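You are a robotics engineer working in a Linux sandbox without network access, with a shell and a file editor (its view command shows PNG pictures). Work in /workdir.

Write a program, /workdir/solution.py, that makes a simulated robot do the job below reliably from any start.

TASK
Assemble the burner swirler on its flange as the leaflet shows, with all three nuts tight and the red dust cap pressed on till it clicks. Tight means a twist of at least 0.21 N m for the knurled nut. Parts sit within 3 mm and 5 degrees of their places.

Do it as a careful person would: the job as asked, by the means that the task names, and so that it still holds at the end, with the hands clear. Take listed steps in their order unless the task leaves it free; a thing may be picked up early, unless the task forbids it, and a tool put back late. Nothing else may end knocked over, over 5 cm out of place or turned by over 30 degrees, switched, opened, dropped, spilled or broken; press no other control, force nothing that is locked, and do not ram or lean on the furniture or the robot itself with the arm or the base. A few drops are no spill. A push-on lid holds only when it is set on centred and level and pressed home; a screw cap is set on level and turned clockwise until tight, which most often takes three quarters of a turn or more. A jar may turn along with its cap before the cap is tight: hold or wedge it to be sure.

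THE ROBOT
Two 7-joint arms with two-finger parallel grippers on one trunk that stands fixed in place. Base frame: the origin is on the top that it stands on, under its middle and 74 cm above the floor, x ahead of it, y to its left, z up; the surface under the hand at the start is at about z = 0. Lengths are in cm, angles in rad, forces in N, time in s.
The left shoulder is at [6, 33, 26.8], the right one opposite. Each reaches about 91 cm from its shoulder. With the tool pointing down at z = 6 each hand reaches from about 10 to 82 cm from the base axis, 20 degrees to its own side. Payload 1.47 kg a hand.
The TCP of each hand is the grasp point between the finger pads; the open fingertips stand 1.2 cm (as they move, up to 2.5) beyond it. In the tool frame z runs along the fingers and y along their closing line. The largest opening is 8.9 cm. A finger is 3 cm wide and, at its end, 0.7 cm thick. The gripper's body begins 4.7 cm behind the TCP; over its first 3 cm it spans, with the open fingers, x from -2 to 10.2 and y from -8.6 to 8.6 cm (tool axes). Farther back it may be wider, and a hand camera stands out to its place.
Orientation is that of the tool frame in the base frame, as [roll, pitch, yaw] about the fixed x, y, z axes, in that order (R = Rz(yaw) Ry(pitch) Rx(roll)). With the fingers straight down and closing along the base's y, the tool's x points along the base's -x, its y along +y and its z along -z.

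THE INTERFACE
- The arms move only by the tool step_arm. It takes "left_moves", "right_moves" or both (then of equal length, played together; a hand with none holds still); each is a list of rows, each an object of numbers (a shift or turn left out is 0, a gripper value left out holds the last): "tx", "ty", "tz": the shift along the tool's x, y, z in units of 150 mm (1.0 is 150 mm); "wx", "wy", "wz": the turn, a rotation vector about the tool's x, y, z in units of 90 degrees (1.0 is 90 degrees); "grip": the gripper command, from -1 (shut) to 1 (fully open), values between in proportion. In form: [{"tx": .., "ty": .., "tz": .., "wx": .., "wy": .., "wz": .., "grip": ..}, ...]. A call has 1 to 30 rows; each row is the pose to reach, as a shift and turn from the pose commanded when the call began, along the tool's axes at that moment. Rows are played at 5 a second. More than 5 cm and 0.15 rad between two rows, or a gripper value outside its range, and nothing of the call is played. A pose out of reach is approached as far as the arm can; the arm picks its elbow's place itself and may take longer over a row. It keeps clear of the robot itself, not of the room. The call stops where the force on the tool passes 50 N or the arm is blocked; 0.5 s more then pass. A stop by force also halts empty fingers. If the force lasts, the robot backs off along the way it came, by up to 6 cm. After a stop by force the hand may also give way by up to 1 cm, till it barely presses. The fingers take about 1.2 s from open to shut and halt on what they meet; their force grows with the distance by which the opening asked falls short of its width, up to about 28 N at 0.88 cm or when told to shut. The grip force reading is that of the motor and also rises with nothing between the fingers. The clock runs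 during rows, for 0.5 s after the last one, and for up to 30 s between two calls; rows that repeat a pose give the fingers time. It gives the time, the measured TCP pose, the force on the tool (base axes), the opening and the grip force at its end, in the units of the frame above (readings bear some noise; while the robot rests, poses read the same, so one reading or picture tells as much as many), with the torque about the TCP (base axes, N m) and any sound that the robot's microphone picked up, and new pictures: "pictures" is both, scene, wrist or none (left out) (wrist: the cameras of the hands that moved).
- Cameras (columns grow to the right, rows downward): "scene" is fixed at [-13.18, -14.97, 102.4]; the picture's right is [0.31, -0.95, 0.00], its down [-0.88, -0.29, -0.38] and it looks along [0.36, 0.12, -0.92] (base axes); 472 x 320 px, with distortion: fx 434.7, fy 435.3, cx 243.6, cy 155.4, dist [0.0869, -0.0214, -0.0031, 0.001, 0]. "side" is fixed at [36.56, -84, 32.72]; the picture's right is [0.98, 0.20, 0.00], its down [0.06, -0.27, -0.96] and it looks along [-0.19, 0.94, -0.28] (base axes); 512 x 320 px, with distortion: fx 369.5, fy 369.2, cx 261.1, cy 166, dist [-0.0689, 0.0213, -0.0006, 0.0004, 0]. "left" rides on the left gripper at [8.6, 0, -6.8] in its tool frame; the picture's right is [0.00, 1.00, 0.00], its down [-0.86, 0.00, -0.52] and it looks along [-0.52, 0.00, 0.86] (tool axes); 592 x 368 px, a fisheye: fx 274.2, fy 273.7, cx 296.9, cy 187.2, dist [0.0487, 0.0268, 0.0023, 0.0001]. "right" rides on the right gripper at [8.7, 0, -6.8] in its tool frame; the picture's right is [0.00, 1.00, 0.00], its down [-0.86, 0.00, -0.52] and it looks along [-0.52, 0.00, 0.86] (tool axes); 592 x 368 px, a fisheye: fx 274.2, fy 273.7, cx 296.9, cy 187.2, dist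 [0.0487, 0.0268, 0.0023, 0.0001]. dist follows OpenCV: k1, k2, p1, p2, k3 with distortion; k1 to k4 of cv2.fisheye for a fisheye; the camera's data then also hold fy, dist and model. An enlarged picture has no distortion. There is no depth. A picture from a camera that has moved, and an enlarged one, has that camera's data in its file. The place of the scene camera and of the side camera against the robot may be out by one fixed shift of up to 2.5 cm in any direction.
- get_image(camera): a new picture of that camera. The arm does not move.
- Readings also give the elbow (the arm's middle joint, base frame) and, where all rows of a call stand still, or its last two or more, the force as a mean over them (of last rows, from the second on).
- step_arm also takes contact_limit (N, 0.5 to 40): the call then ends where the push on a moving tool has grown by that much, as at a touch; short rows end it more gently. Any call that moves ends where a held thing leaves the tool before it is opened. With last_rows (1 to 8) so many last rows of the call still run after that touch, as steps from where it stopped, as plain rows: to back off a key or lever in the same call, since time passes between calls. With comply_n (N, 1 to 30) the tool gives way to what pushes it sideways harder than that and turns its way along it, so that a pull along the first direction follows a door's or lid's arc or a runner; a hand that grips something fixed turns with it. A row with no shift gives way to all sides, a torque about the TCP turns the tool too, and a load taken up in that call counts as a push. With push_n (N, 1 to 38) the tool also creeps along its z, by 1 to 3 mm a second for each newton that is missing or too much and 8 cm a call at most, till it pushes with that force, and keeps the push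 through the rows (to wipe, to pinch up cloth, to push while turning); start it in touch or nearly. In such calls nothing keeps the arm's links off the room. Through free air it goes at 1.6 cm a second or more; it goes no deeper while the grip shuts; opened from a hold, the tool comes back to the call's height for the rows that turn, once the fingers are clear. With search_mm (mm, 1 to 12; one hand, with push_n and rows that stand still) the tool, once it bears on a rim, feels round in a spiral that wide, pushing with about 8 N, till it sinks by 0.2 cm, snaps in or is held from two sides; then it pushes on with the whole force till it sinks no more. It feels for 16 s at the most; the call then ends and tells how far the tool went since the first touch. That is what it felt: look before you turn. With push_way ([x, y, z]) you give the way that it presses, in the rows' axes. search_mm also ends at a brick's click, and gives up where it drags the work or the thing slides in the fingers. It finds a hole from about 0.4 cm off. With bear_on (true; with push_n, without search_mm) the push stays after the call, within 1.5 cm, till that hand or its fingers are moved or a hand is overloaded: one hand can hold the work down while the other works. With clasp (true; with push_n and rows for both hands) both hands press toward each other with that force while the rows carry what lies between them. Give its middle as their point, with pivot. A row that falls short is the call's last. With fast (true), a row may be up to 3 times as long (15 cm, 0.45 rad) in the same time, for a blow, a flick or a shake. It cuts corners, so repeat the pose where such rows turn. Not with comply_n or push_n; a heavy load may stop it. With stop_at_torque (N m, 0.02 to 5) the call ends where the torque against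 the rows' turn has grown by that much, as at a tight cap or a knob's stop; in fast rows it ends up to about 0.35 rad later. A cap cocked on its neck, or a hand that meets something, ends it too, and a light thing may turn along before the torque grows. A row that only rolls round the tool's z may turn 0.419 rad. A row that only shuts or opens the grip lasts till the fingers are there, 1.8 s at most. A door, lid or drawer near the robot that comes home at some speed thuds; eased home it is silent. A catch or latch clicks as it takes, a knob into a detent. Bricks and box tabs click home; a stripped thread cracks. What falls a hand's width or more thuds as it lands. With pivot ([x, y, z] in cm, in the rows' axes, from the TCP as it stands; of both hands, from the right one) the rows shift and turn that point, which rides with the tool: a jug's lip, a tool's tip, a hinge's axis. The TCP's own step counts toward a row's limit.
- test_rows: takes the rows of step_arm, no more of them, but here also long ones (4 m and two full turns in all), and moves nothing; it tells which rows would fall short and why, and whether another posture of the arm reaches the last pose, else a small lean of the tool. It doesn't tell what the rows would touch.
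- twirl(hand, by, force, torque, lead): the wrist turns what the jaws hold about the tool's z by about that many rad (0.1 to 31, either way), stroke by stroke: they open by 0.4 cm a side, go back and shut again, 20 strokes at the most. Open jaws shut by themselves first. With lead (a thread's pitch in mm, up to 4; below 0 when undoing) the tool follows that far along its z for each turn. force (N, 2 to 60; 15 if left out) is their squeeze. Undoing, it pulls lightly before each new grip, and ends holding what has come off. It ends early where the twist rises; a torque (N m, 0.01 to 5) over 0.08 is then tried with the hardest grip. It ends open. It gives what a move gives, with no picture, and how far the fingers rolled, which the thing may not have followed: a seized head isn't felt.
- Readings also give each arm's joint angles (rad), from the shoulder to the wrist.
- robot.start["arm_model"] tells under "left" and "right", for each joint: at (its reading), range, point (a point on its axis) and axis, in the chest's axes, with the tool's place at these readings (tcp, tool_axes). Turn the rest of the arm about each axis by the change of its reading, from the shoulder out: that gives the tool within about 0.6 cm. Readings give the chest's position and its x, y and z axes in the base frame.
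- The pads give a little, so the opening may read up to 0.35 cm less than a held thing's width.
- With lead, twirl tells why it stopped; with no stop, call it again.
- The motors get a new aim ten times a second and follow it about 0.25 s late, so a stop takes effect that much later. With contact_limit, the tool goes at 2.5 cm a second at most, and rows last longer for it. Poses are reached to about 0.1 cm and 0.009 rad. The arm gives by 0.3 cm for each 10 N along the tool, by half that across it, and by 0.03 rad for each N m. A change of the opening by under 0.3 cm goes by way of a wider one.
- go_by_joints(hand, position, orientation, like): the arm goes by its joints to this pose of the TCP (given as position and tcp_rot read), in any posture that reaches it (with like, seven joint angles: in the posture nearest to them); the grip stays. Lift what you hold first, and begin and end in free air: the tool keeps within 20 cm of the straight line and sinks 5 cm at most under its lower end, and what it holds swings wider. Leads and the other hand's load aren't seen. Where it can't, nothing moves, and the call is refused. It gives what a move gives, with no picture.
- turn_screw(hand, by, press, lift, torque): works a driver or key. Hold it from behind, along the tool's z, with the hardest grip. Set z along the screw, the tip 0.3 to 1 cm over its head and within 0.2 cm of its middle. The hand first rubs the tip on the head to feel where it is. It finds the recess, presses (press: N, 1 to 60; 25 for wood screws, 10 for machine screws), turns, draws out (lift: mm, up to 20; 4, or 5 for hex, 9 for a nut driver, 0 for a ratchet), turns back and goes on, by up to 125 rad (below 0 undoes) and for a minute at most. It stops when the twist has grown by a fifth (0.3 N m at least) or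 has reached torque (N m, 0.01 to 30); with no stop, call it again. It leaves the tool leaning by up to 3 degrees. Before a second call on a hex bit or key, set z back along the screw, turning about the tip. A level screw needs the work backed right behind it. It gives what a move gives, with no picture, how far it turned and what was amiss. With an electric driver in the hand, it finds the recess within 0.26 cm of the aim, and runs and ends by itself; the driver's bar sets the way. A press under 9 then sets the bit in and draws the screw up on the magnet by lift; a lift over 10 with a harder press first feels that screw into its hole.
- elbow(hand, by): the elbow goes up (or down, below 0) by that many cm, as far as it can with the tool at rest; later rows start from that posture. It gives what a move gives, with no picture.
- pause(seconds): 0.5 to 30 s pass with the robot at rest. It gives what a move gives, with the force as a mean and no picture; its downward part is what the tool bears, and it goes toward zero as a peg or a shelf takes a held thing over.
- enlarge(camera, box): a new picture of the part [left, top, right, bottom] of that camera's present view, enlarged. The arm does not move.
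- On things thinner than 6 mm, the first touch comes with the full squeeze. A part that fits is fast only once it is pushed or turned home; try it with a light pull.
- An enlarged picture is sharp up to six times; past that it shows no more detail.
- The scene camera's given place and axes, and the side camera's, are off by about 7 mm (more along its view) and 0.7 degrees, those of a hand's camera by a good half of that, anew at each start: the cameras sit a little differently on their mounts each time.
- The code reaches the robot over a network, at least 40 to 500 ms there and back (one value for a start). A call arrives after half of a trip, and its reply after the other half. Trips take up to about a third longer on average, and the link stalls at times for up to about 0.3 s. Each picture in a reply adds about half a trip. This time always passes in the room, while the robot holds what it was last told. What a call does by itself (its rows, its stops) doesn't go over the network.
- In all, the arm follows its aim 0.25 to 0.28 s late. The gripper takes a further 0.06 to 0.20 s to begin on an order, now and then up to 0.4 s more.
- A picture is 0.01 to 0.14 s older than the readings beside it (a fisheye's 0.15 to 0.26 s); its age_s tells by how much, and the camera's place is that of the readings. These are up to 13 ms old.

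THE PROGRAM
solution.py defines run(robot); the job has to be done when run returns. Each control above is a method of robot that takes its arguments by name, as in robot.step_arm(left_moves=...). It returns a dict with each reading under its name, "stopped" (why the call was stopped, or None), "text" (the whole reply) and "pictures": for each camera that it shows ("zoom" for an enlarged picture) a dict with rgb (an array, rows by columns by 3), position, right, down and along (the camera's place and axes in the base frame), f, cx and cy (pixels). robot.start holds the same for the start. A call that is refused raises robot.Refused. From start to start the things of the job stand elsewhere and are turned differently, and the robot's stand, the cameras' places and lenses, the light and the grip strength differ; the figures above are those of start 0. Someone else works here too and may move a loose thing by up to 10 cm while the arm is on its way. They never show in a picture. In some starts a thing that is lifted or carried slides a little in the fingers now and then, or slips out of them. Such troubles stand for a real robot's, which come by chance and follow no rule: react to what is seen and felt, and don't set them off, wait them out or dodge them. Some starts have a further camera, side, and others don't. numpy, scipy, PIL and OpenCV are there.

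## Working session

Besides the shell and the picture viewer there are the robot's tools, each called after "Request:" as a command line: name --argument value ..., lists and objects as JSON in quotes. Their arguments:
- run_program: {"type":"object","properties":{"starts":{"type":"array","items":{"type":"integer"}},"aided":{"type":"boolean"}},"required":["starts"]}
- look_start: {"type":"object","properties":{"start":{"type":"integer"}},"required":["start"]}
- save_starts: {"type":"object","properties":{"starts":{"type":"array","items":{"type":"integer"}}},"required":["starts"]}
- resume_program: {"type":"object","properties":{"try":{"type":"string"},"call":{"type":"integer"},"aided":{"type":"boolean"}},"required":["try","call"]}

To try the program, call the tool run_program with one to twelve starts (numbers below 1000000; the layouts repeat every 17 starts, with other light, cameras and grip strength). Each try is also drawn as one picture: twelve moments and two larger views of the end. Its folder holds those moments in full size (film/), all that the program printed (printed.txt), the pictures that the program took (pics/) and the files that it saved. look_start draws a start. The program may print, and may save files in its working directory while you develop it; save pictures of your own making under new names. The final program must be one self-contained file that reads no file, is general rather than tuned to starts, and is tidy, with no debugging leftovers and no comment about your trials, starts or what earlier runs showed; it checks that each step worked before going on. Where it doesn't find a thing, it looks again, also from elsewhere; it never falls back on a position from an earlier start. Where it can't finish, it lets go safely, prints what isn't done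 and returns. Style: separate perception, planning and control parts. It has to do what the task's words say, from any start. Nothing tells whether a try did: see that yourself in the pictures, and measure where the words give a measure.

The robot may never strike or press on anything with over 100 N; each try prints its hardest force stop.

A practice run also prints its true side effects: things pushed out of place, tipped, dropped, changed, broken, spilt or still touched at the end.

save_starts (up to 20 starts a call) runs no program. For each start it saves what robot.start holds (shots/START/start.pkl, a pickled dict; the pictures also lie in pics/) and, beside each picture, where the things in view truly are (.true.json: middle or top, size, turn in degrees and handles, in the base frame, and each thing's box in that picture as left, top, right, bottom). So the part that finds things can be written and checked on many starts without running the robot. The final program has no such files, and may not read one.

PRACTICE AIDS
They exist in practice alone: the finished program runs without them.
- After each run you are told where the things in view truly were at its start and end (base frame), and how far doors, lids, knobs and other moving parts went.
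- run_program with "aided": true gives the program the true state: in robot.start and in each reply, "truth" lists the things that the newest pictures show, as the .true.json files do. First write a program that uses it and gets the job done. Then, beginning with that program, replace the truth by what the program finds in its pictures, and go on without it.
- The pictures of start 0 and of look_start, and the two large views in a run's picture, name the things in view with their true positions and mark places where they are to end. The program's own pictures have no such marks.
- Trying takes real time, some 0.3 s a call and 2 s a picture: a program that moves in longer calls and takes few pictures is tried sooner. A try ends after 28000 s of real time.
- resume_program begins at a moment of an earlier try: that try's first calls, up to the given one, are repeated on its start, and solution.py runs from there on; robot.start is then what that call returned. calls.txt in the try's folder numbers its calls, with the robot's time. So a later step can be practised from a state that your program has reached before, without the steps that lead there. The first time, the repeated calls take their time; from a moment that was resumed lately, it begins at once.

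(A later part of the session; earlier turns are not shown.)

```bash
cd /workdir; cat dev/lib.py dev/show.py dev/f_trace.py; tail -20 runs/031_start38/printed.txt | cut -c1-200; grep -n "" runs/031_start38/trace.txt | tail -60 | cut -c1-170
```

```text
import glob,pickle,sys,time
for _f in sorted(glob.glob('/workdir/src/*.py')): exec(compile(open(_f).read(),_f,'exec'))
np.set_printoptions(precision=2,suppress=True,linewidth=170)
def rundir(n): return glob.glob(f'/workdir/runs/{n:03d}_*')[0]
def sheet(ims,cols,w=None,path='/workdir/tmp/a.png'):
    if w: ims=[cv2.resize(i,(w,int(i.shape[0]*w/i.shape[1])),interpolation=cv2.INTER_AREA) for i in ims]
    H=max(i.shape[0] for i in ims); W=max(i.shape[1] for i in ims); rows=-(-len(ims)//cols)
    o=np.zeros((rows*H,cols*W,3),np.uint8)
    for k,i in enumerate(ims): o[k//cols*H:k//cols*H+i.shape[0],k%cols*W:k%cols*W+i.shape[1]]=i if i.ndim==3 else i[...,None]
    cv2.imwrite(path,o[:,:,::-1])
def survey(n,run='01[678]'):
    return pickle.load(open(sorted(glob.glob(f'/workdir/runs/{run}_start{n}/survey.pkl'))[0],'rb'))
SURVEYS=list(range(17))+[17,19,23,33]
def readtool(r,h): return pose(r[h+'_position'],Rotation.from_euler('xyz',r[h+'_tcp_rot']).as_matrix())
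def load_views(n,run='01[678]'):
    d=survey(n,run); st=d['start']
    cams={h:Camera(st['pictures'][h],readtool(st,h)) for h in HANDS}
    arms={h:Arm(st['arm_model'][h],st['chest position']) for h in HANDS}
    views=[]
    for e in d['log']:
        r=e['readings']; h=e['hand']
        v=View(e['pic'],cams[h],readtool(r,h),r[h+'_opening']); v.hand=h; v.tag=e['tag']
        v.robot=np.vstack([pole_balls()]+[body_balls(arms[k],np.array(r[k+'_joint angles']),r[k+'_opening']) for k in HANDS])
        views.append(v)
    for h in HANDS: cams[h].blue=table_blueness([v for v in views if v.hand==h and v.tag=='s1'])
    return d,cams,arms,views
def truth_of(d,name): return [t for t in d['truth'] if name in t['name']]
def peak(tv,kind,inside):
    s,y=tv.match(kind,inside); i=np.unravel_index(s.argmax(),s.shape)
    return standing(*tv.place(i),yaw_of(tv.T)+y[i]),s[i]
def draw(view,pts,im=None,col=(0,255,0),r=1):
    im=np.ascontiguousarray(view.rgb.astype(np.uint8)) if im is None else im
    ok=view.shows(pts)
    for p in view.pixels(pts[ok]): cv2.circle(im,(int(p[0]*16),int(p[1]*16)),int(r*16),col,-1,cv2.LINE_AA,4)
    return im
def wire(shape):
    out=[]
    for M,h in shape.blocks:
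        for ax in range(3):
            o=[a for a in range(3) if a!=ax]
            for s1 in(-1,1):
                for s2 in(-1,1):
                    p=np.zeros((40,3)); p[:,ax]=np.linspace(-h[ax],h[ax],40); p[:,o[0]]=s1*h[o[0]]; p[:,o[1]]=s2*h[o[1]]; out.append(apply(M,p))
    return np.vstack(out)
def calibrated(n,run):
    d,cams,arms,views=load_views(n,run)
    room,top=map_room(views[:8],KIT[:1]); F=room.things[0].T
    for h in HANDS:
        vs=[v for v in views if v.hand==h and v.tag=='cal']
        if vs:
            best=max([locate(v,FLANGE.shape,F,1.2,PI/3) for v in vs[:2]],key=lambda f:f[1])
            calibrate(cams[h],vs,FLANGE.shape,best[0])
    return d,cams,arms,[v for v in views if v.tag!='cal']

NAMES={'burner flange':FLANGE,'hub cone':CONE,'fuel nozzle':NOZZLE,'outlet cover':COVER,'copper seal ring':RING,'knurled nut':NUT}
def report(d,room):
    out=[]
    for th in room.things:
        ts=[t for t in d['truth'] if NAMES.get(t['name']) is th.kind]
        e=min([np.linalg.norm(th.T[:2,3]-t['centre'][:2]) for t in ts],default=9)
        out.append('%s %.2f %s'%(th.kind.name.split()[-1],getattr(th,'score',0),'%.1f'%e if e<2 else th.T[:2,3].round(1)))
    return ' | '.join(out)
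KINDS={k.name:k for k in (FLANGE,RACK,VANE,CONE,NOZZLE,COVER,NUT,RING,CAP)}
def trace(run,start=None):
    f=glob.glob(f'/workdir/runs/{run:03d}_start{start if start is not None else "*"}/trace.pkl')[0]
    return pickle.load(open(f,'rb'))
def things_of(l): return [Thing(KINDS[n],T,[(KINDS[k],p) for k,p in c]) for n,T,c in l]
def view_of(d,i):
    e=d['log'][i]; st=d['start']; h=e['hand']
    cam=Camera(st['pictures'][h],readtool(st,h)); cam.mount=e['mount']; cam.blue=e['blue']
    pic=dict(e['pic']); pic['rgb']=cv2.imdecode(pic['jpg'],1)[:,:,::-1]
    v=View(pic,cam,e['tool'],e['opening'],e['robot']); v.e=e; v.things=things_of(e['things']); v.load=e['load'] and Thing(KINDS[e['load'][0]],e['load'][1]); return v
def overlay(v,load=True):
    im=np.ascontiguousarray(v.rgb.astype(np.uint8))
    for by,T0,T,q in v.e['fits']:
        if by=='sight_load': sh=v.load.kind.shape
        else:
            c=[t for t in v.things if np.allclose(t.T,T0)]
            sh=c[0].shape() if c and by!='check_seated' else [t for t in v.things if t.kind is FLANGE][0].carries[-1][0].shape
        o=Outline(v,sh,T); im=draw(v,apply(T,o.points),im,(0,255,0) if by!='sight_load' else (255,0,255),1.0)
    return im
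def held_truth(e):
    ts=[t for t in e['truth'] or [] if np.linalg.norm(np.array(t['centre'])-e['tool'][:3,3])<5.0]
    return min(ts,key=lambda t:np.linalg.norm(np.array(t['centre'])-e['tool'][:3,3]),default=None)
exec(open('/workdir/dev/lib.py').read())
# show.py RUN  START:INDEX ... : sheet of views with their fits
run=int(sys.argv[1]); ims=[]; D={}
for a in sys.argv[2:]:
    s,i=map(int,a.split(':')); d=D.setdefault(s,None) or trace(run,s); D[s]=d; v=view_of(d,i); im=np.ascontiguousarray(v.rgb.astype(np.uint8))
    for by,T0,T,q in v.e['fits']:
        if by=='anyhow': sh=KINDS[T0].shape
        elif by=='sight_load' and v.load: sh=v.load.kind.shape
        else:
            c=[t for t in v.things if np.allclose(t.T,T0)]
            if not c: continue
            sh=c[0].shape()
        im=draw(v,apply(T,Outline(v,sh,T).points),im,(255,0,255) if by=='sight_load' else (0,255,0),im.shape[1]/400)
    im=cv2.resize(im,(300,300) if im.shape[0]==im.shape[1] else (482,300),interpolation=cv2.INTER_AREA); cv2.putText(im,a,(2,14),0,.5,(255,255,0),1); ims.append(im)
rows=[]; cur=[]
for im in ims:
    if sum(i.shape[1] for i in cur)+im.shape[1]>1500: rows.append(np.hstack(cur)); cur=[]
    cur.append(im)
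rows.append(np.hstack(cur)); sheet(rows,1)
_real_run=run
def run(robot):
    import pickle,time,traceback,sys
    G=globals(); log=[]; rigs=[]; truth={}; t0=time.time()
    np.set_printoptions(precision=2,suppress=True,linewidth=200)
    out=open('trace.txt','w')
    def say(*a): print('%6.1f'%rigs[0].readings['clock'] if rigs else '',*a,file=out,flush=True)
    def caller(k=2):
        f=sys._getframe(k); n=[]
        while f and len(n)<4:
            if f.f_code.co_name not in('wrapped','<listcomp>','<genexpr>','<lambda>'): n.append(f.f_code.co_name)
            f=f.f_back
        return n
    def wrap_(owner,name,after,before=None):
        real=G[name] if owner is None else getattr(owner,name)
        def wrapped(*a,**k):
            if before: before(*a,**k)
            r=real(*a,**k); after(r,*a,**k); return r
        if owner is None: G[name]=wrapped
        else: setattr(owner,name,wrapped)
    nothing=lambda *a,**k:None
    wrap_(Rig,'__init__',lambda r,s,*a:rigs.append(s))
    last={}
    def on_call(r,s,control,**a):
        last['n']=last.get('n',0)+1
        if r.get('truth'): last['truth']=r['truth']
        if r.get('heard'): say('HEARD',r['heard'],control,'call',last['n'])
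        if r.get('stopped') and 'contact_limit' not in a and 'stop_at_torque' not in a: say('STOPPED',control,r['stopped'][:150])
        if r.get('pictures'): last['pic']=list(r['pictures'].values())[0]
    wrap_(Rig,'call',on_call)
    def on_look(v,hand,points=None):
        v.index=len(log); pic={k:x for k,x in last['pic'].items() if k!='rgb'}
        pic['jpg']=cv2.imencode('.jpg',last['pic']['rgb'][:,:,::-1],[1,97,cv2.IMWRITE_JPEG_SAMPLING_FACTOR,cv2.IMWRITE_JPEG_SAMPLING_FACTOR_444])[1]
        log.append(dict(pic=pic,hand=hand.name,tool=v.tool,opening=v.opening,mount=hand.camera.mount,blue=hand.camera.blue,robot=v.robot,by=caller(),call=last['n'],
            things=[(t.kind.name,t.T,[(k.name,p) for k,p in t.carries]) for t in hand.rig.room.things],load=hand.load and (hand.load.kind.name,hand.load.T),truth=last.get('truth'),fits=[],
            table=(hand.rig.room.table,hand.rig.room.size),clock=hand.rig.readings['clock']))
    wrap_(Hand,'look',on_look)
    def on_locate(r,view,shape,T,*a,**k):
        by=caller()
        if 'calibrate_hand' in by: return
        d=(r[0]-T)[:3,3]; dy=wrap(yaw_of(r[0])-yaw_of(T))
        log[view.index]['fits'].append((by[0],T,r[0],r[1]))
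        say('  see #%d %s/%s q=%.2f d=%s yaw %.3f lean %.3f'%(view.index,by[0],by[1],r[1],d,dy,lean_of(r[0])))
    wrap_(None,'locate',on_locate); wrap_(None,'locate_freely',on_locate)
    wrap_(None,'calibrate',lambda r,c,*a:say('calibrated q=%.2f'%r[1],r[0][:2,3]))
    def state(rig):
        return dict(table=rig.room.table,size=rig.room.size,clutter=rig.room.clutter,fixtures=(rig.room.fixtures.drums,rig.room.fixtures.blocks),call=last['n'],resting={h.name:h.resting for h in rig.hands},
          things=[(t.kind.name,t.T,[(k.name,p) for k,p in t.carries]) for t in rig.room.things],cams={h.name:(h.camera.mount,h.camera.blue) for h in rig.hands},readings={k:v for k,v in rig.readings.items() if k not in('pictures','truth')})
    states=[]
    def on_survey(r,rig): say('survey',[(t.kind.name.split()[-1],t.T[:2,3].round(1).tolist()) for t in rig.room.things])
    wrap_(None,'survey',on_survey)
    def told(word,v,kind=None):
        if not v: return say('==',word,'NONE')
        say('== %s: %s at %s lean %.0f pitch %.0f heading %.0f %scost %.1f call %d'%(word,v.hand.name,v.spot.pose()[:3,3],np.degrees(lean_of(v.spot.pose())),np.degrees(pitch_of(v.tool())),np.degrees(yaw_of(v.tool())),'w %.1f '%kind.width_along((v.turn@v.grasp)[:3,1]) if kind else '',v.cost,last['n']))
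    wrap_(None,'plan_transfer',lambda r,hands,kind,*a:told(kind.name,r),lambda hands,*a:states.append(state(hands[0].rig)))
    wrap_(None,'plan_regrasp',lambda r,hands,kind,*a:told('regrasp '+kind.name,r,kind))
    wrap_(None,'plan_set_down',lambda r,*a:told('set down',r))
    wrap_(None,'plan_strokes',lambda r,*a:told('tighten roll %.1f'%r[1],r[0]))
    def on_anyhow(r,views,kind,middle,*a):
        c=apply(r[0],kind.height/2*UP); ts=[t for t in last.get('truth') or [] if kind.name.split()[-1] in t['name'] and 'holder' not in t['name']]
        t=min(ts,key=lambda t:np.linalg.norm(c-t['centre']),default=None)
        log[views[0].index]['fits'].append(('anyhow',kind.name,r[0],r[1]))
        say('  EXAMINED',kind.name,'#%s'%[v.index for v in views],'near',middle,'q=%.2f'%r[1],'at',c,'lean %.0f'%np.degrees(lean_of(r[0])),*(('truth',np.array(t['centre']),t.get('tilt')) if t else ()))
    wrap_(None,'locate_anyhow',on_anyhow)
    wrap_(None,'search',lambda r,rig,t:say('  FOUND',t.kind.name,t.middle()),lambda rig,t:say('  SEARCH',t.kind.name,t.middle(),'call',last['n']))
    def on_centre(r,h,T,*a):
        if caller()[0]!='stroke': say('  centred',(h.tool()-T)[:3,3],'calls',last['n']-last['c'])
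    wrap_(Hand,'centre',on_centre,lambda *a:last.update(c=last['n']))
    def on_lift(r,h,height,*a,**k):
        if 'contact_limit' in k and (height<0 or not r): say('  %s by %.2f limit %s ->'%(caller()[0],height,k['contact_limit']),'ok' if r else 'stop',h.tool()[:3,3],'F',h.reading('force'))
    wrap_(Hand,'lift',on_lift)
    wrap_(Hand,'feel_in',lambda r,h,*a:say('  felt',a,h.tool()[:3,3],h.reading('force'),h.rig.readings['stopped'],[(k,v) for k,v in h.rig.readings.items() if not k.startswith(('left','right','chest','clock','text','stopped','pictures','truth'))]))
    wrap_(None,'push_home',lambda r,h,v:say('  home' if r else '  NOT HOME','over %.2f'%h.height_over(v.tool()),'off',(h.tool()-v.tool())[:2,3],'F',h.reading('force'),'w',h.opening()))
    wrap_(Hand,'grip',lambda r,h,w:say('  shut',h.opening(),h.reading('finger_force')) if w==0 and caller()[0]!='stroke' else None)
    def on_turn(r,h,angle,step=0,sink=0,**k):
        if step: say('  stroke %.2f/%.2f lim %.2f turned %.2f'%(angle,step,k.get('stop_at_torque',0),(last['yaw']-yaw_of(h.tool())+.3)%(2*PI)-.3),'STOP' if r else '',h.tool()[:3,3],'F',h.reading('force'),'M %.2f w %.2f'%(h.reading('moment')[2],h.opening()))
    wrap_(Hand,'roll',on_turn,lambda h,*a,**k:last.update(yaw=yaw_of(h.tool())))
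    def on_fail(r,s,*a):
        say('FAILED-RAISED',str(s)[:260],caller(3))
        if rigs[0].room.mapped():
            f=sys._getframe(2); states.append(dict(state(rigs[0]),failed=str(s),trail={h.name:h.trail for h in rigs[0].hands},
                                local={k:v for k,v in f.f_locals.items() if isinstance(v,(np.ndarray,float,int,str))}))
    Failed.__init__=(lambda real:lambda s,*a:(real(s,*a),on_fail(None,s))[0])(Exception.__init__)
    if 'RESUME' in G:
        import base64,zlib
        st0,S=pickle.loads(zlib.decompress(base64.b85decode(RESUME)))
        class Proxy:
            start={**st0,**{k:v for k,v in robot.start.items() if k not in('pictures','arm_model')}}
            def __getattr__(s,k): return getattr(real_robot,k)
        for p in st0['pictures'].values(): p['rgb']=np.zeros(p['rgb'],np.uint8)
        real_robot,robot=robot,Proxy()
        K={k.name:k for k in (FLANGE,RACK,VANE,CONE,NOZZLE,COVER,NUT,RING,CAP)}
        def restore(rig):
            last['n']=S['call']
            rig.readings=S['readings']
            rig.room=Room(S['table'],S['size'],Shape(drums=S['fixtures'][0],blocks=S['fixtures'][1]),S['clutter'],[Thing(K[n],T,[(K[k],p) for k,p in c]) for n,T,c in S['things']])
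            for h in rig.hands: h.camera.mount,h.camera.blue=S['cams'][h.name]; h.aim=h.tool(); h.resting=S.get('resting',{}).get(h.name,False)
        G['survey']=restore
    try: _real_run(robot)
    except Exception as e: traceback.print_exc(file=out); print('CRASH',repr(e)[:100],[f.name for f in traceback.extract_tb(e.__traceback__) if f.name!='wrapped'][-4:])
    finally:
        pickle.dump(dict(start={k:v for k,v in (FULLSTART if 'FULLSTART' in G else robot.start).items()},log=log,states=states),open('trace.pkl','wb'))
        print('calls',last['n'],'real %.0f'%(time.time()-t0))
        say('END calls %d pictures %d cpu %.0f real %.0f'%(last['n'],len(log),time.process_time(),time.time()-t0))
Trying again: the flange is not where it was.
Trying again: the flange is not where it was.
Trying again: the flange is not where it was.
Trying again: the flange is not where it was.
Trying again: the flange is not where it was.
Trying again: the flange is not where it was.
Trying again: the flange is not where it was.
Trying again: the flange is not where it was.
Trying again: the flange is not where it was.
Trying again: the flange is not where it was.
Trying again: the flange is not where it was.
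Trying again: the flange is not where it was.
Trying again: the flange is not where it was.
Not done: a nut could not be fitted (the flange is not where it was). Still to be fitted: nut, copper ring, dust cap.
calls 1023 real 1657
324:1380.5 FAILED-RAISED the flange is not where it was ['__init__', 'sight', 'line_up', 'put']
325:1382.3   SEARCH flange [27.15 18.09  3.5 ] call 852
326:1404.4   see #146 orient/search q=0.79 d=[-0.22 -0.15  0.  ] yaw -0.001 lean 0.000
327:1404.4   FOUND flange [27.08 18.05  3.5 ]
328:1413.7   see #149 sight_load/sight q=0.66 d=[-0.    0.01  0.  ] yaw 0.000 lean 0.005
329:1413.7   see #149 sight/line_up q=0.44 d=[0.1 0.  0. ] yaw 0.011 lean 0.000
330:1413.7 FAILED-RAISED the flange is not where it was ['__init__', 'sight', 'line_up', 'put']
331:1415.6   SEARCH flange [27.08 18.05  3.5 ] call 870
332:1437.7   see #152 orient/search q=0.75 d=[-0.13 -0.1   0.  ] yaw 0.001 lean 0.000
333:1437.7   FOUND flange [27.17 18.1   3.5 ]
334:1447.0   see #154 sight_load/sight q=0.67 d=[-0.01  0.01 -0.  ] yaw 0.000 lean 0.003
335:1447.0   see #154 sight/line_up q=0.44 d=[ 0.02 -0.04  0.  ] yaw 0.013 lean 0.000
336:1447.0 FAILED-RAISED the flange is not where it was ['__init__', 'sight', 'line_up', 'put']
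337:1448.8   SEARCH flange [27.17 18.1   3.5 ] call 888
338:1471.2   see #156 orient/search q=0.78 d=[-0.22 -0.16  0.  ] yaw -0.001 lean 0.000
339:1471.2   FOUND flange [27.08 18.04  3.5 ]
340:1479.7   see #159 sight_load/sight q=0.63 d=[-0.01 -0.01 -0.01] yaw -0.000 lean 0.003
341:1479.7   see #159 sight/line_up q=0.44 d=[ 0.08 -0.    0.  ] yaw 0.012 lean 0.000
342:1479.7 FAILED-RAISED the flange is not where it was ['__init__', 'sight', 'line_up', 'put']
343:1481.5   SEARCH flange [27.08 18.04  3.5 ] call 906
344:1503.9   see #162 orient/search q=0.74 d=[-0.17 -0.11  0.  ] yaw 0.002 lean 0.000
345:1503.9   FOUND flange [27.13 18.09  3.5 ]
346:1512.7   see #164 sight_load/sight q=0.65 d=[-0.01 -0.   -0.01] yaw -0.001 lean 0.007
347:1512.7   see #164 sight/line_up q=0.42 d=[ 0.03 -0.05  0.  ] yaw 0.013 lean 0.000
348:1512.7 FAILED-RAISED the flange is not where it was ['__init__', 'sight', 'line_up', 'put']
349:1514.6   SEARCH flange [27.13 18.09  3.5 ] call 924
350:1536.0   see #167 orient/search q=0.75 d=[-0.15 -0.11  0.  ] yaw 0.002 lean 0.000
351:1536.0   FOUND flange [27.15 18.09  3.5 ]
352:1545.7   see #169 sight_load/sight q=0.62 d=[-0.  0.  0.] yaw -0.000 lean 0.008
353:1545.7   see #169 sight/line_up q=0.42 d=[ 0.04 -0.03  0.  ] yaw 0.008 lean 0.000
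354:1545.7 FAILED-RAISED the flange is not where it was ['__init__', 'sight', 'line_up', 'put']
355:1547.7   SEARCH flange [27.15 18.09  3.5 ] call 942
356:1569.9   see #172 orient/search q=0.73 d=[-0.11 -0.09  0.  ] yaw -0.001 lean 0.000
357:1569.9   FOUND flange [27.19 18.11  3.5 ]
358:1578.6   see #174 sight_load/sight q=0.66 d=[-0.01 -0.   -0.01] yaw -0.000 lean 0.003
359:1578.6   see #174 sight/line_up q=0.43 d=[ 0.01 -0.08  0.  ] yaw 0.009 lean 0.000
360:1578.6 FAILED-RAISED the flange is not where it was ['__init__', 'sight', 'line_up', 'put']
361:1580.5   SEARCH flange [27.19 18.11  3.5 ] call 960
362:1602.1   see #177 orient/search q=0.73 d=[-0.12 -0.11  0.  ] yaw -0.000 lean 0.000
363:1602.1   FOUND flange [27.18 18.09  3.5 ]
364:1611.2   see #179 sight_load/sight q=0.64 d=[-0.01  0.   -0.  ] yaw -0.000 lean 0.002
365:1611.2   see #179 sight/line_up q=0.42 d=[ 0.   -0.07  0.  ] yaw 0.009 lean 0.000
366:1611.2 FAILED-RAISED the flange is not where it was ['__init__', 'sight', 'line_up', 'put']
367:1613.1   SEARCH flange [27.18 18.09  3.5 ] call 978
368:1634.8   see #182 orient/search q=0.73 d=[-0.14 -0.11  0.  ] yaw 0.001 lean 0.000
369:1634.8   FOUND flange [27.16 18.09  3.5 ]
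370:1644.3   see #184 sight_load/sight q=0.66 d=[-0.01  0.   -0.  ] yaw -0.000 lean 0.001
371:1644.3   see #184 sight/line_up q=0.41 d=[ 0.02 -0.05  0.  ] yaw 0.008 lean 0.000
372:1644.3 FAILED-RAISED the flange is not where it was ['__init__', 'sight', 'line_up', 'put']
373:1646.3   SEARCH flange [27.16 18.09  3.5 ] call 996
374:1668.6   see #186 orient/search q=0.79 d=[-0.24 -0.15  0.  ] yaw -0.003 lean 0.000
375:1668.6   FOUND flange [27.06 18.05  3.5 ]
376:1678.3   see #189 sight_load/sight q=0.64 d=[-0.01  0.   -0.  ] yaw -0.000 lean 0.003
377:1678.3   see #189 sight/line_up q=0.42 d=[0.15 0.   0.  ] yaw 0.012 lean 0.000
378:1678.3 FAILED-RAISED the flange is not where it was ['__init__', 'sight', 'line_up', 'put']
379:1678.3 FAILED-RAISED a nut could not be fitted (the flange is not where it was) ['fit_one', 'assemble', 'run', 'run']
380:1680.2 == set down: left at [24.6 -4.6  0. ] lean 0 pitch -13 heading -30 cost 0.7 call 1014
381:1686.1   see #190 sight_load/set_down q=0.89 d=[-0.04 -0.05 -0.22] yaw -0.000 lean 0.032
382:1695.1   set_down by -3.07 limit 3 -> stop [24.81 -4.68  3.19] F [-0.7 -0.4 -0.4]
383:1699.2 END calls 1023 pictures 191 cpu 153 real 1657
```

```bash
cd /workdir; cat src/20_perception.py
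```

```text
# ======================================================================
# Perception, close up: a thing's pose from its edges
# ======================================================================

class Camera:
    """A hand's camera: its lens, and its pose in the tool's frame."""

    def __init__(self, picture, tool):
        axes = np.stack([picture["right"], picture["down"], picture["along"]], 1)
        self.mount = inverse(tool) @ pose(picture["position"], Rotation.from_matrix(axes).as_matrix())
        self.lens = Lens(picture)
        self.blue = None    # how blue the table looks to it


class Lens:
    def __init__(self, picture):
        self.focal = np.array([picture["f"], picture.get("fy", picture["f"])], float)
        self.middle = np.array([picture["cx"], picture["cy"]], float)
        self.size = np.array(picture["rgb"].shape[1::-1])
        self.fisheye = picture["dist"] if picture.get("model") == "fisheye" else None

    def project(self, points):
        """The pixels of points in the camera's frame."""
        flat, depth = points[..., :2], points[..., 2:]
        if self.fisheye is None:
            return self.middle + self.focal * flat / np.maximum(depth, 1e-3)
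        angle = np.arctan2(np.linalg.norm(flat, axis=-1, keepdims=True), depth)
        bent = angle * np.polyval([*self.fisheye[::-1], 1], angle ** 2)
        return self.middle + self.focal * unit(flat) * bent

    def shows(self, points, border=3):
        pixels = self.project(points)
        return (((pixels > border) & (pixels < self.size - 1 - border)).all(-1)
                & (points[..., 2] > 0.37 * np.linalg.norm(points, axis=-1)))


class View:
    """A picture from a hand's camera, the state of that hand, and balls that cover the robot."""

    def __init__(self, picture, camera, tool, opening, robot=None):
        self.camera, self.tool, self.opening, self.robot = camera, tool, opening, robot
        self.lens = Lens(picture)
        self.rgb = np.asarray(picture["rgb"], np.float32)
        self.pixels_per_mrad = self.lens.focal[0] / 1000
        self.fingers = finger_shape(opening).at(tool)
        self.smoothed = {}

    def eye(self):
        return self.tool @ self.camera.mount

    def pixels(self, points):
        return self.lens.project(apply(inverse(self.eye()), points))

    def shows(self, points):
        return self.lens.shows(apply(inverse(self.eye()), points))

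    def tones(self, blur):
        """The picture smoothed by blur pixels, on a scale that does justice to dark things."""
        if blur not in self.smoothed:
            self.smoothed[blur] = np.sqrt(cv2.GaussianBlur(self.rgb, (0, 0), blur) + 8)
        return self.smoothed[blur]

    def grain(self, blur):
        """The direction of the picture's edges, doubled; of length 1 at a clear edge."""
        dy, dx = np.gradient(self.tones(blur) * float(blur), axis=(0, 1))
        xx, yy, xy = (dx * dx).sum(2), (dy * dy).sum(2), (dx * dy).sum(2)
        energy = np.sqrt(xx + yy) + 1e-6
        return np.dstack([xx - yy, 2 * xy]) / (energy * (energy + 0.25))[..., None]


def doubled(directions):
    """Directions in a picture with their angle doubled, so that opposite ones are the same."""
    x, y = directions[..., 0], directions[..., 1]
    return np.stack([x * x - y * y, 2 * x * y], -1)


def sample(image, pixels):
    flat = np.clip(pixels.reshape(-1, 2), -9, 9999).astype(np.float32)
    padded = np.vstack([flat, np.zeros((-len(flat) % 1024, 2), np.float32)]).reshape(-1, 1024, 2)
    values = cv2.remap(image, padded, None, cv2.INTER_LINEAR, borderMode=cv2.BORDER_REPLICATE)
    return values.reshape(-1, *image.shape[2:])[:len(flat)].reshape(pixels.shape[:-1] + image.shape[2:])


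class Outline:
    """The edges of a shape that a view shows when the shape is near the pose T."""

    def __init__(self, view, shape, T, screens=None, focus=None):
        """screens: solids that may hide it; focus: the point in its frame round which edges count most."""
        world, eye = shape.at(T), view.eye()[:3, 3]
        seen = np.abs((world.edges[:, 2] * unit(eye - world.points)).sum(1)) < PI / FACETS
        seen[seen] = view.shows(world.points[seen])
        seen[seen] = ~(world + view.fingers + (screens or Shape())).hides(world.points[seen], eye)
        self.view, self.points, self.tangents = view, shape.points[seen], shape.edges[seen, 1]
        self.weights = np.ones(len(self.points))
        if focus is not None:
            self.weights = 0.1 + 1 / (1 + (np.linalg.norm(self.points - focus, axis=1) / 3) ** 4)

    def project(self, to_camera):
        """Pixels and normals of the edge points, for one pose in the camera's frame or a stack of them."""
        R, p = np.swapaxes(to_camera[..., :3, :3], -1, -2), to_camera[..., None, :3, 3]
        pixels = self.view.lens.project(self.points @ R + p)
        along = unit(self.view.lens.project((self.points + 0.02 * self.tangents) @ R + p) - pixels)
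        return pixels, along[..., ::-1] * [-1, 1]

    def scores(self, poses, tolerance):
        """How well the picture's edges run along the outline at each of poses, give or take tolerance cm."""
        view = self.view
        to_camera = inverse(view.eye()) @ poses
        pixels_per_cm = view.lens.focal[0] / np.linalg.norm(to_camera[:, :3, 3].mean(0))
        grain = view.grain(round(max(0.7, 0.6 * tolerance * pixels_per_cm), 1))
        scores = []
        for chunk in np.array_split(to_camera, 1 + len(poses) // 400):
            pixels, normals = self.project(chunk)
            scores.append((sample(grain, pixels) * doubled(normals)).sum(-1) @ self.weights / (self.weights.sum() + 1e-9))
        return np.concatenate(scores)

    def edges(self, to_camera, reach):
        """The strongest edge within reach mrad of each point: its pixel, the normal, whether there is one."""
        pixels, normals = self.project(to_camera)
        reach = max(2.0, reach * self.view.pixels_per_mrad)
        steps = np.arange(-reach - 1, reach + 1.01, 0.5)
        tones = sample(self.view.tones(1.0), pixels[:, None] + normals[:, None] * steps[:, None])
        slope = np.linalg.norm(tones[:, 2:] - tones[:, :-2], axis=2)
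        before, here, after = slope[:, :-2], slope[:, 1:-1], slope[:, 2:]
        merit = np.sqrt(here) * (here >= before) * (here >= after) * np.exp(-0.8 * (steps[2:-2] / reach) ** 2)
        rows, best = np.arange(len(pixels)), merit.argmax(1)
        a, b, c = before[rows, best], here[rows, best], after[rows, best]
        offset = steps[2:-2][best] + 0.25 * (a - c) / np.minimum(a - 2 * b + c, -1e-6)
        return pixels + normals * offset[:, None], normals, (merit.max(1) > 0) & (b > 0.1)


def align(outlines, to_camera, spread, reaches, start=0.0):
    """The numbers x, each about 0 give or take its spread, that lay the outlines on their pictures' edges.

    to_camera(x, outline) is the outline's pose in its camera's frame.
    Returns x, and for each outline which of its points then lie on an edge."""
    spread = np.array(spread, float)
    x = np.zeros(len(spread)) + start
    weights = np.concatenate([outline.weights for outline in outlines])
    for reach in reaches:
        edges = [outline.edges(to_camera(x, outline), reach) for outline in outlines]
        found = np.concatenate([edge[2] for edge in edges])

        def misses(y):
            return np.concatenate([
                ((o.view.lens.project(apply(to_camera(y, o), o.points)) - pixels) * normals).sum(1) / o.view.pixels_per_mrad
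                for o, (pixels, normals, _) in zip(outlines, edges)])

        slopes = np.stack([misses(x + d) - misses(x) for d in np.diag(spread * 1e-3)], 1) * 1e3
        for _ in range(4):
            miss = misses(x)
            trust = 0.1 * weights * found / (1 + (miss / max(1.0, reach / 4)) ** 2)
            x -= spread * np.linalg.solve(slopes.T @ (trust[:, None] * slopes) + np.eye(len(x)),
                                          slopes.T @ (trust * miss) + x / spread)
    hits = np.split(found & (np.abs(misses(x)) < 3.5), np.cumsum([len(o.points) for o in outlines])[:-1])
    return x, hits


def span(reach, step):
    count = int(np.ceil(reach / step))
    return np.arange(-count, count + 1) * step


def locate(view, shape, T, reach, turn=0.0, screens=None, focus=None):
    """The pose of a shape, shifted level by reach cm and turned by turn rad at most from T; and the share of its edges seen."""
    size = np.linalg.norm(shape.points[:, :2], axis=1).max()
    turns = turn > 0
    while True:
        outline = Outline(view, shape, T, screens, focus)
        if len(outline.points) < 12:
            return T, 0.0
        if reach < 0.15:
            break
        step = min(0.3, max(0.08, reach / 6))
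        poses = np.array([slid(T, dx, dy, yaw) for dx in span(reach, step)
                          for dy in span(reach, step) for yaw in span(turn, 1.5 * step / size)])
        T = poses[outline.scores(poses, step).argmax()]
        reach, turn = 1.2 * step, min(turn, 1.8 * step / size)

    def placed(x):
        return slid(T, x[0], x[1], x[2] * turns)

    to_camera = inverse(view.eye())
    x, (hits,) = align([outline], lambda x, _: to_camera @ placed(x), (0.3, 0.3, 0.05), (12, 8, 5, 4))
    return placed(x), np.average(hits, weights=outline.weights)


def locate_freely(view, shape, T, heights, play, screens=None):
    """Like locate, for a part whose height may be off T's by anything within heights.

    It is expected to have shifted level by about play cm, and to have tipped by half as many rad."""
    across = view.tool[:3, 1]
    pivot = standing(*apply(T, shape.points).mean(0), np.arctan2(-across[0], across[1]))
    spread = np.array([play, play, 0.5, play / 2, play / 2, 0.02])

    def placed(x):
        return pivot @ twist(x) @ inverse(pivot) @ T

    grid = np.array([(dx, 0, dz, 0, pitch, 0) for dx in span(0.4, 0.1) for dz in np.arange(*heights, 0.1)
                     for pitch in span(0.3, 0.05)])
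    scores = Outline(view, shape, T, screens).scores(np.array([placed(x) for x in grid]), 0.1)
    merits = scores / max(scores.max(), 0.01) - 0.02 * np.linalg.norm(grid / spread, axis=1)
    to_camera, fits = inverse(view.eye()), []
    for start in (np.zeros(6), *grid[np.argsort(-merits)[:4]]):
        x, (hits,) = align([Outline(view, shape, placed(start), screens)], lambda x, _: to_camera @ placed(x),
                           spread, (12, 8, 5, 4), start)
        fits.append((hits.mean() - 0.03 * np.linalg.norm(x / spread), placed(x), hits.mean()))
    return max(fits, key=lambda fit: fit[0])[1:]


def calibrate(camera, views, kind, T, reach):
    """Corrects the camera's mount from views of one thing; returns that thing's pose and the share of edges seen."""
    shape, spread = kind.shape, np.array([0.5] * 3 + [0.01] * 3 + [1, 1, 0.05])
    T = max((locate(view, shape, T, reach, kind.period / 2) for view in views[:3]), key=lambda fit: fit[1])[0]

    def shown(view):
        """The pixels of the thing as one view shows it."""
        near, to_camera = locate(view, shape, T, 1.6 * reach, 0.04)[0], inverse(view.eye())
        x, _ = align([Outline(view, shape, near)], lambda x, _: to_camera @ near @ twist(x),
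                     [0.5, 0.5, 1, 0.01, 0.01, 0.03], (25, 16, 10, 7, 5))
        return view.pixels(apply(near @ twist(x), shape.points))

    def placed(x):
        return slid(T, *x[6:])

    def in_camera(x, view):
        return inverse(view.tool @ camera.mount @ twist(x[:6])) @ placed(x)

    def misses(x):
        return np.concatenate([x / spread] + [(view.lens.project(apply(in_camera(x, view), shape.points)) - pixels)[::10].ravel() / 4
                                              for view, pixels in zip(views, seen)])

    seen = [shown(view) for view in views]
    x = least_squares(misses, np.zeros(9), loss="cauchy", x_scale=spread).x
    x, hits = align([Outline(view, shape, placed(x)) for view in views], lambda x, outline: in_camera(x, outline.view),
                    spread, (16, 10, 7, 5, 4, 4), x)
    camera.mount = camera.mount @ twist(x[:6])
    return placed(x), np.concatenate(hits).mean()
```

```bash
cd /workdir; grep -n "" runs/031_start38/trace.txt | sed -n '305,324p' | cut -c1-170; grep -n -B3 "FAILED" runs/031_start58/trace.txt | cut -c1-150 | head -40; python3 dev/show.py 31 38:143 38:144 38:149 38:154
```

```text
305:1282.6   see #129 sight/line_up q=0.41 d=[ 0.08 -0.07  0.  ] yaw 0.011 lean 0.000
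306:1282.6 FAILED-RAISED the flange is not where it was ['__init__', 'sight', 'line_up', 'put']
307:1284.5   SEARCH flange [27.11 18.1   3.5 ] call 798
308:1306.8   see #132 orient/search q=0.75 d=[-0.12 -0.1   0.  ] yaw 0.002 lean 0.000
309:1306.8   FOUND flange [27.18 18.1   3.5 ]
310:1315.9   see #134 sight_load/sight q=0.65 d=[-0.    0.02  0.  ] yaw -0.000 lean 0.008
311:1315.9   see #134 sight/line_up q=0.47 d=[-0.03 -0.03  0.  ] yaw 0.012 lean 0.000
312:1315.9 FAILED-RAISED the flange is not where it was ['__init__', 'sight', 'line_up', 'put']
313:1317.8   SEARCH flange [27.18 18.1   3.5 ] call 816
314:1339.2   see #137 orient/search q=0.72 d=[-0.17 -0.12  0.  ] yaw -0.000 lean 0.000
315:1339.2   FOUND flange [27.13 18.08  3.5 ]
316:1347.6   see #139 sight_load/sight q=0.67 d=[-0.01  0.01 -0.  ] yaw 0.000 lean 0.006
317:1347.6   see #139 sight/line_up q=0.43 d=[ 0.04 -0.05  0.  ] yaw 0.009 lean 0.000
318:1347.6 FAILED-RAISED the flange is not where it was ['__init__', 'sight', 'line_up', 'put']
319:1349.5   SEARCH flange [27.13 18.08  3.5 ] call 834
320:1371.1   see #142 orient/search q=0.74 d=[-0.15 -0.11  0.  ] yaw -0.002 lean 0.000
321:1371.1   FOUND flange [27.15 18.09  3.5 ]
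322:1380.5   see #144 sight_load/sight q=0.67 d=[-0.01  0.01 -0.  ] yaw -0.000 lean 0.006
323:1380.5   see #144 sight/line_up q=0.42 d=[ 0.06 -0.05  0.  ] yaw 0.012 lean 0.000
324:1380.5 FAILED-RAISED the flange is not where it was ['__init__', 'sight', 'line_up', 'put']
187- 718.7   shut 4.4 20.7
188- 719.9   see #99 take/fetch q=0.56 d=[-0.03  0.07  0.  ] yaw -0.002 lean 0.000
189- 724.0 STOPPED go_by_joints stopped (left hand): the held thing left the tool; the commanded pose is now the measured one
190: 724.0 FAILED-RAISED the cover is gone from the fingers or its place ['__init__', 'check_load', 'swing', 'follow_route']
--
259-1047.2   see #125 take/fetch q=0.97 d=[-0.03 -0.01  0.  ] yaw 0.000 lean 0.000
260-1053.6   see #126 sight_load/sight q=0.69 d=[-0.01 -0.01 -0.05] yaw 0.000 lean 0.017
261-1053.6   see #126 sight/line_up q=0.49 d=[ 0.06 -0.09  0.  ] yaw 0.006 lean 0.000
262:1053.6 FAILED-RAISED the flange is not where it was ['__init__', 'sight', 'line_up', 'put']
--
265-1077.9   FOUND flange [24.86 17.08  3.5 ]
266-1087.2   see #131 sight_load/sight q=0.67 d=[-0.02 -0.01  0.  ] yaw 0.000 lean 0.002
267-1087.2   see #131 sight/line_up q=0.50 d=[-0.02 -0.08  0.  ] yaw 0.012 lean 0.000
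268:1087.2 FAILED-RAISED the flange is not where it was ['__init__', 'sight', 'line_up', 'put']
--
332-1513.4   shut 2.8 21.7
333-1514.5   see #144 take/fetch q=0.97 d=[0.06 0.01 0.  ] yaw 0.000 lean 0.000
334-1525.5   see #145 sight_load/sight q=0.46 d=[-0.02 -0.01 -0.02] yaw -0.000 lean 0.020
335:1525.5 FAILED-RAISED the nut does not show clearly in the fingers ['sight_load', 'sight', 'line_up', 'put']
```

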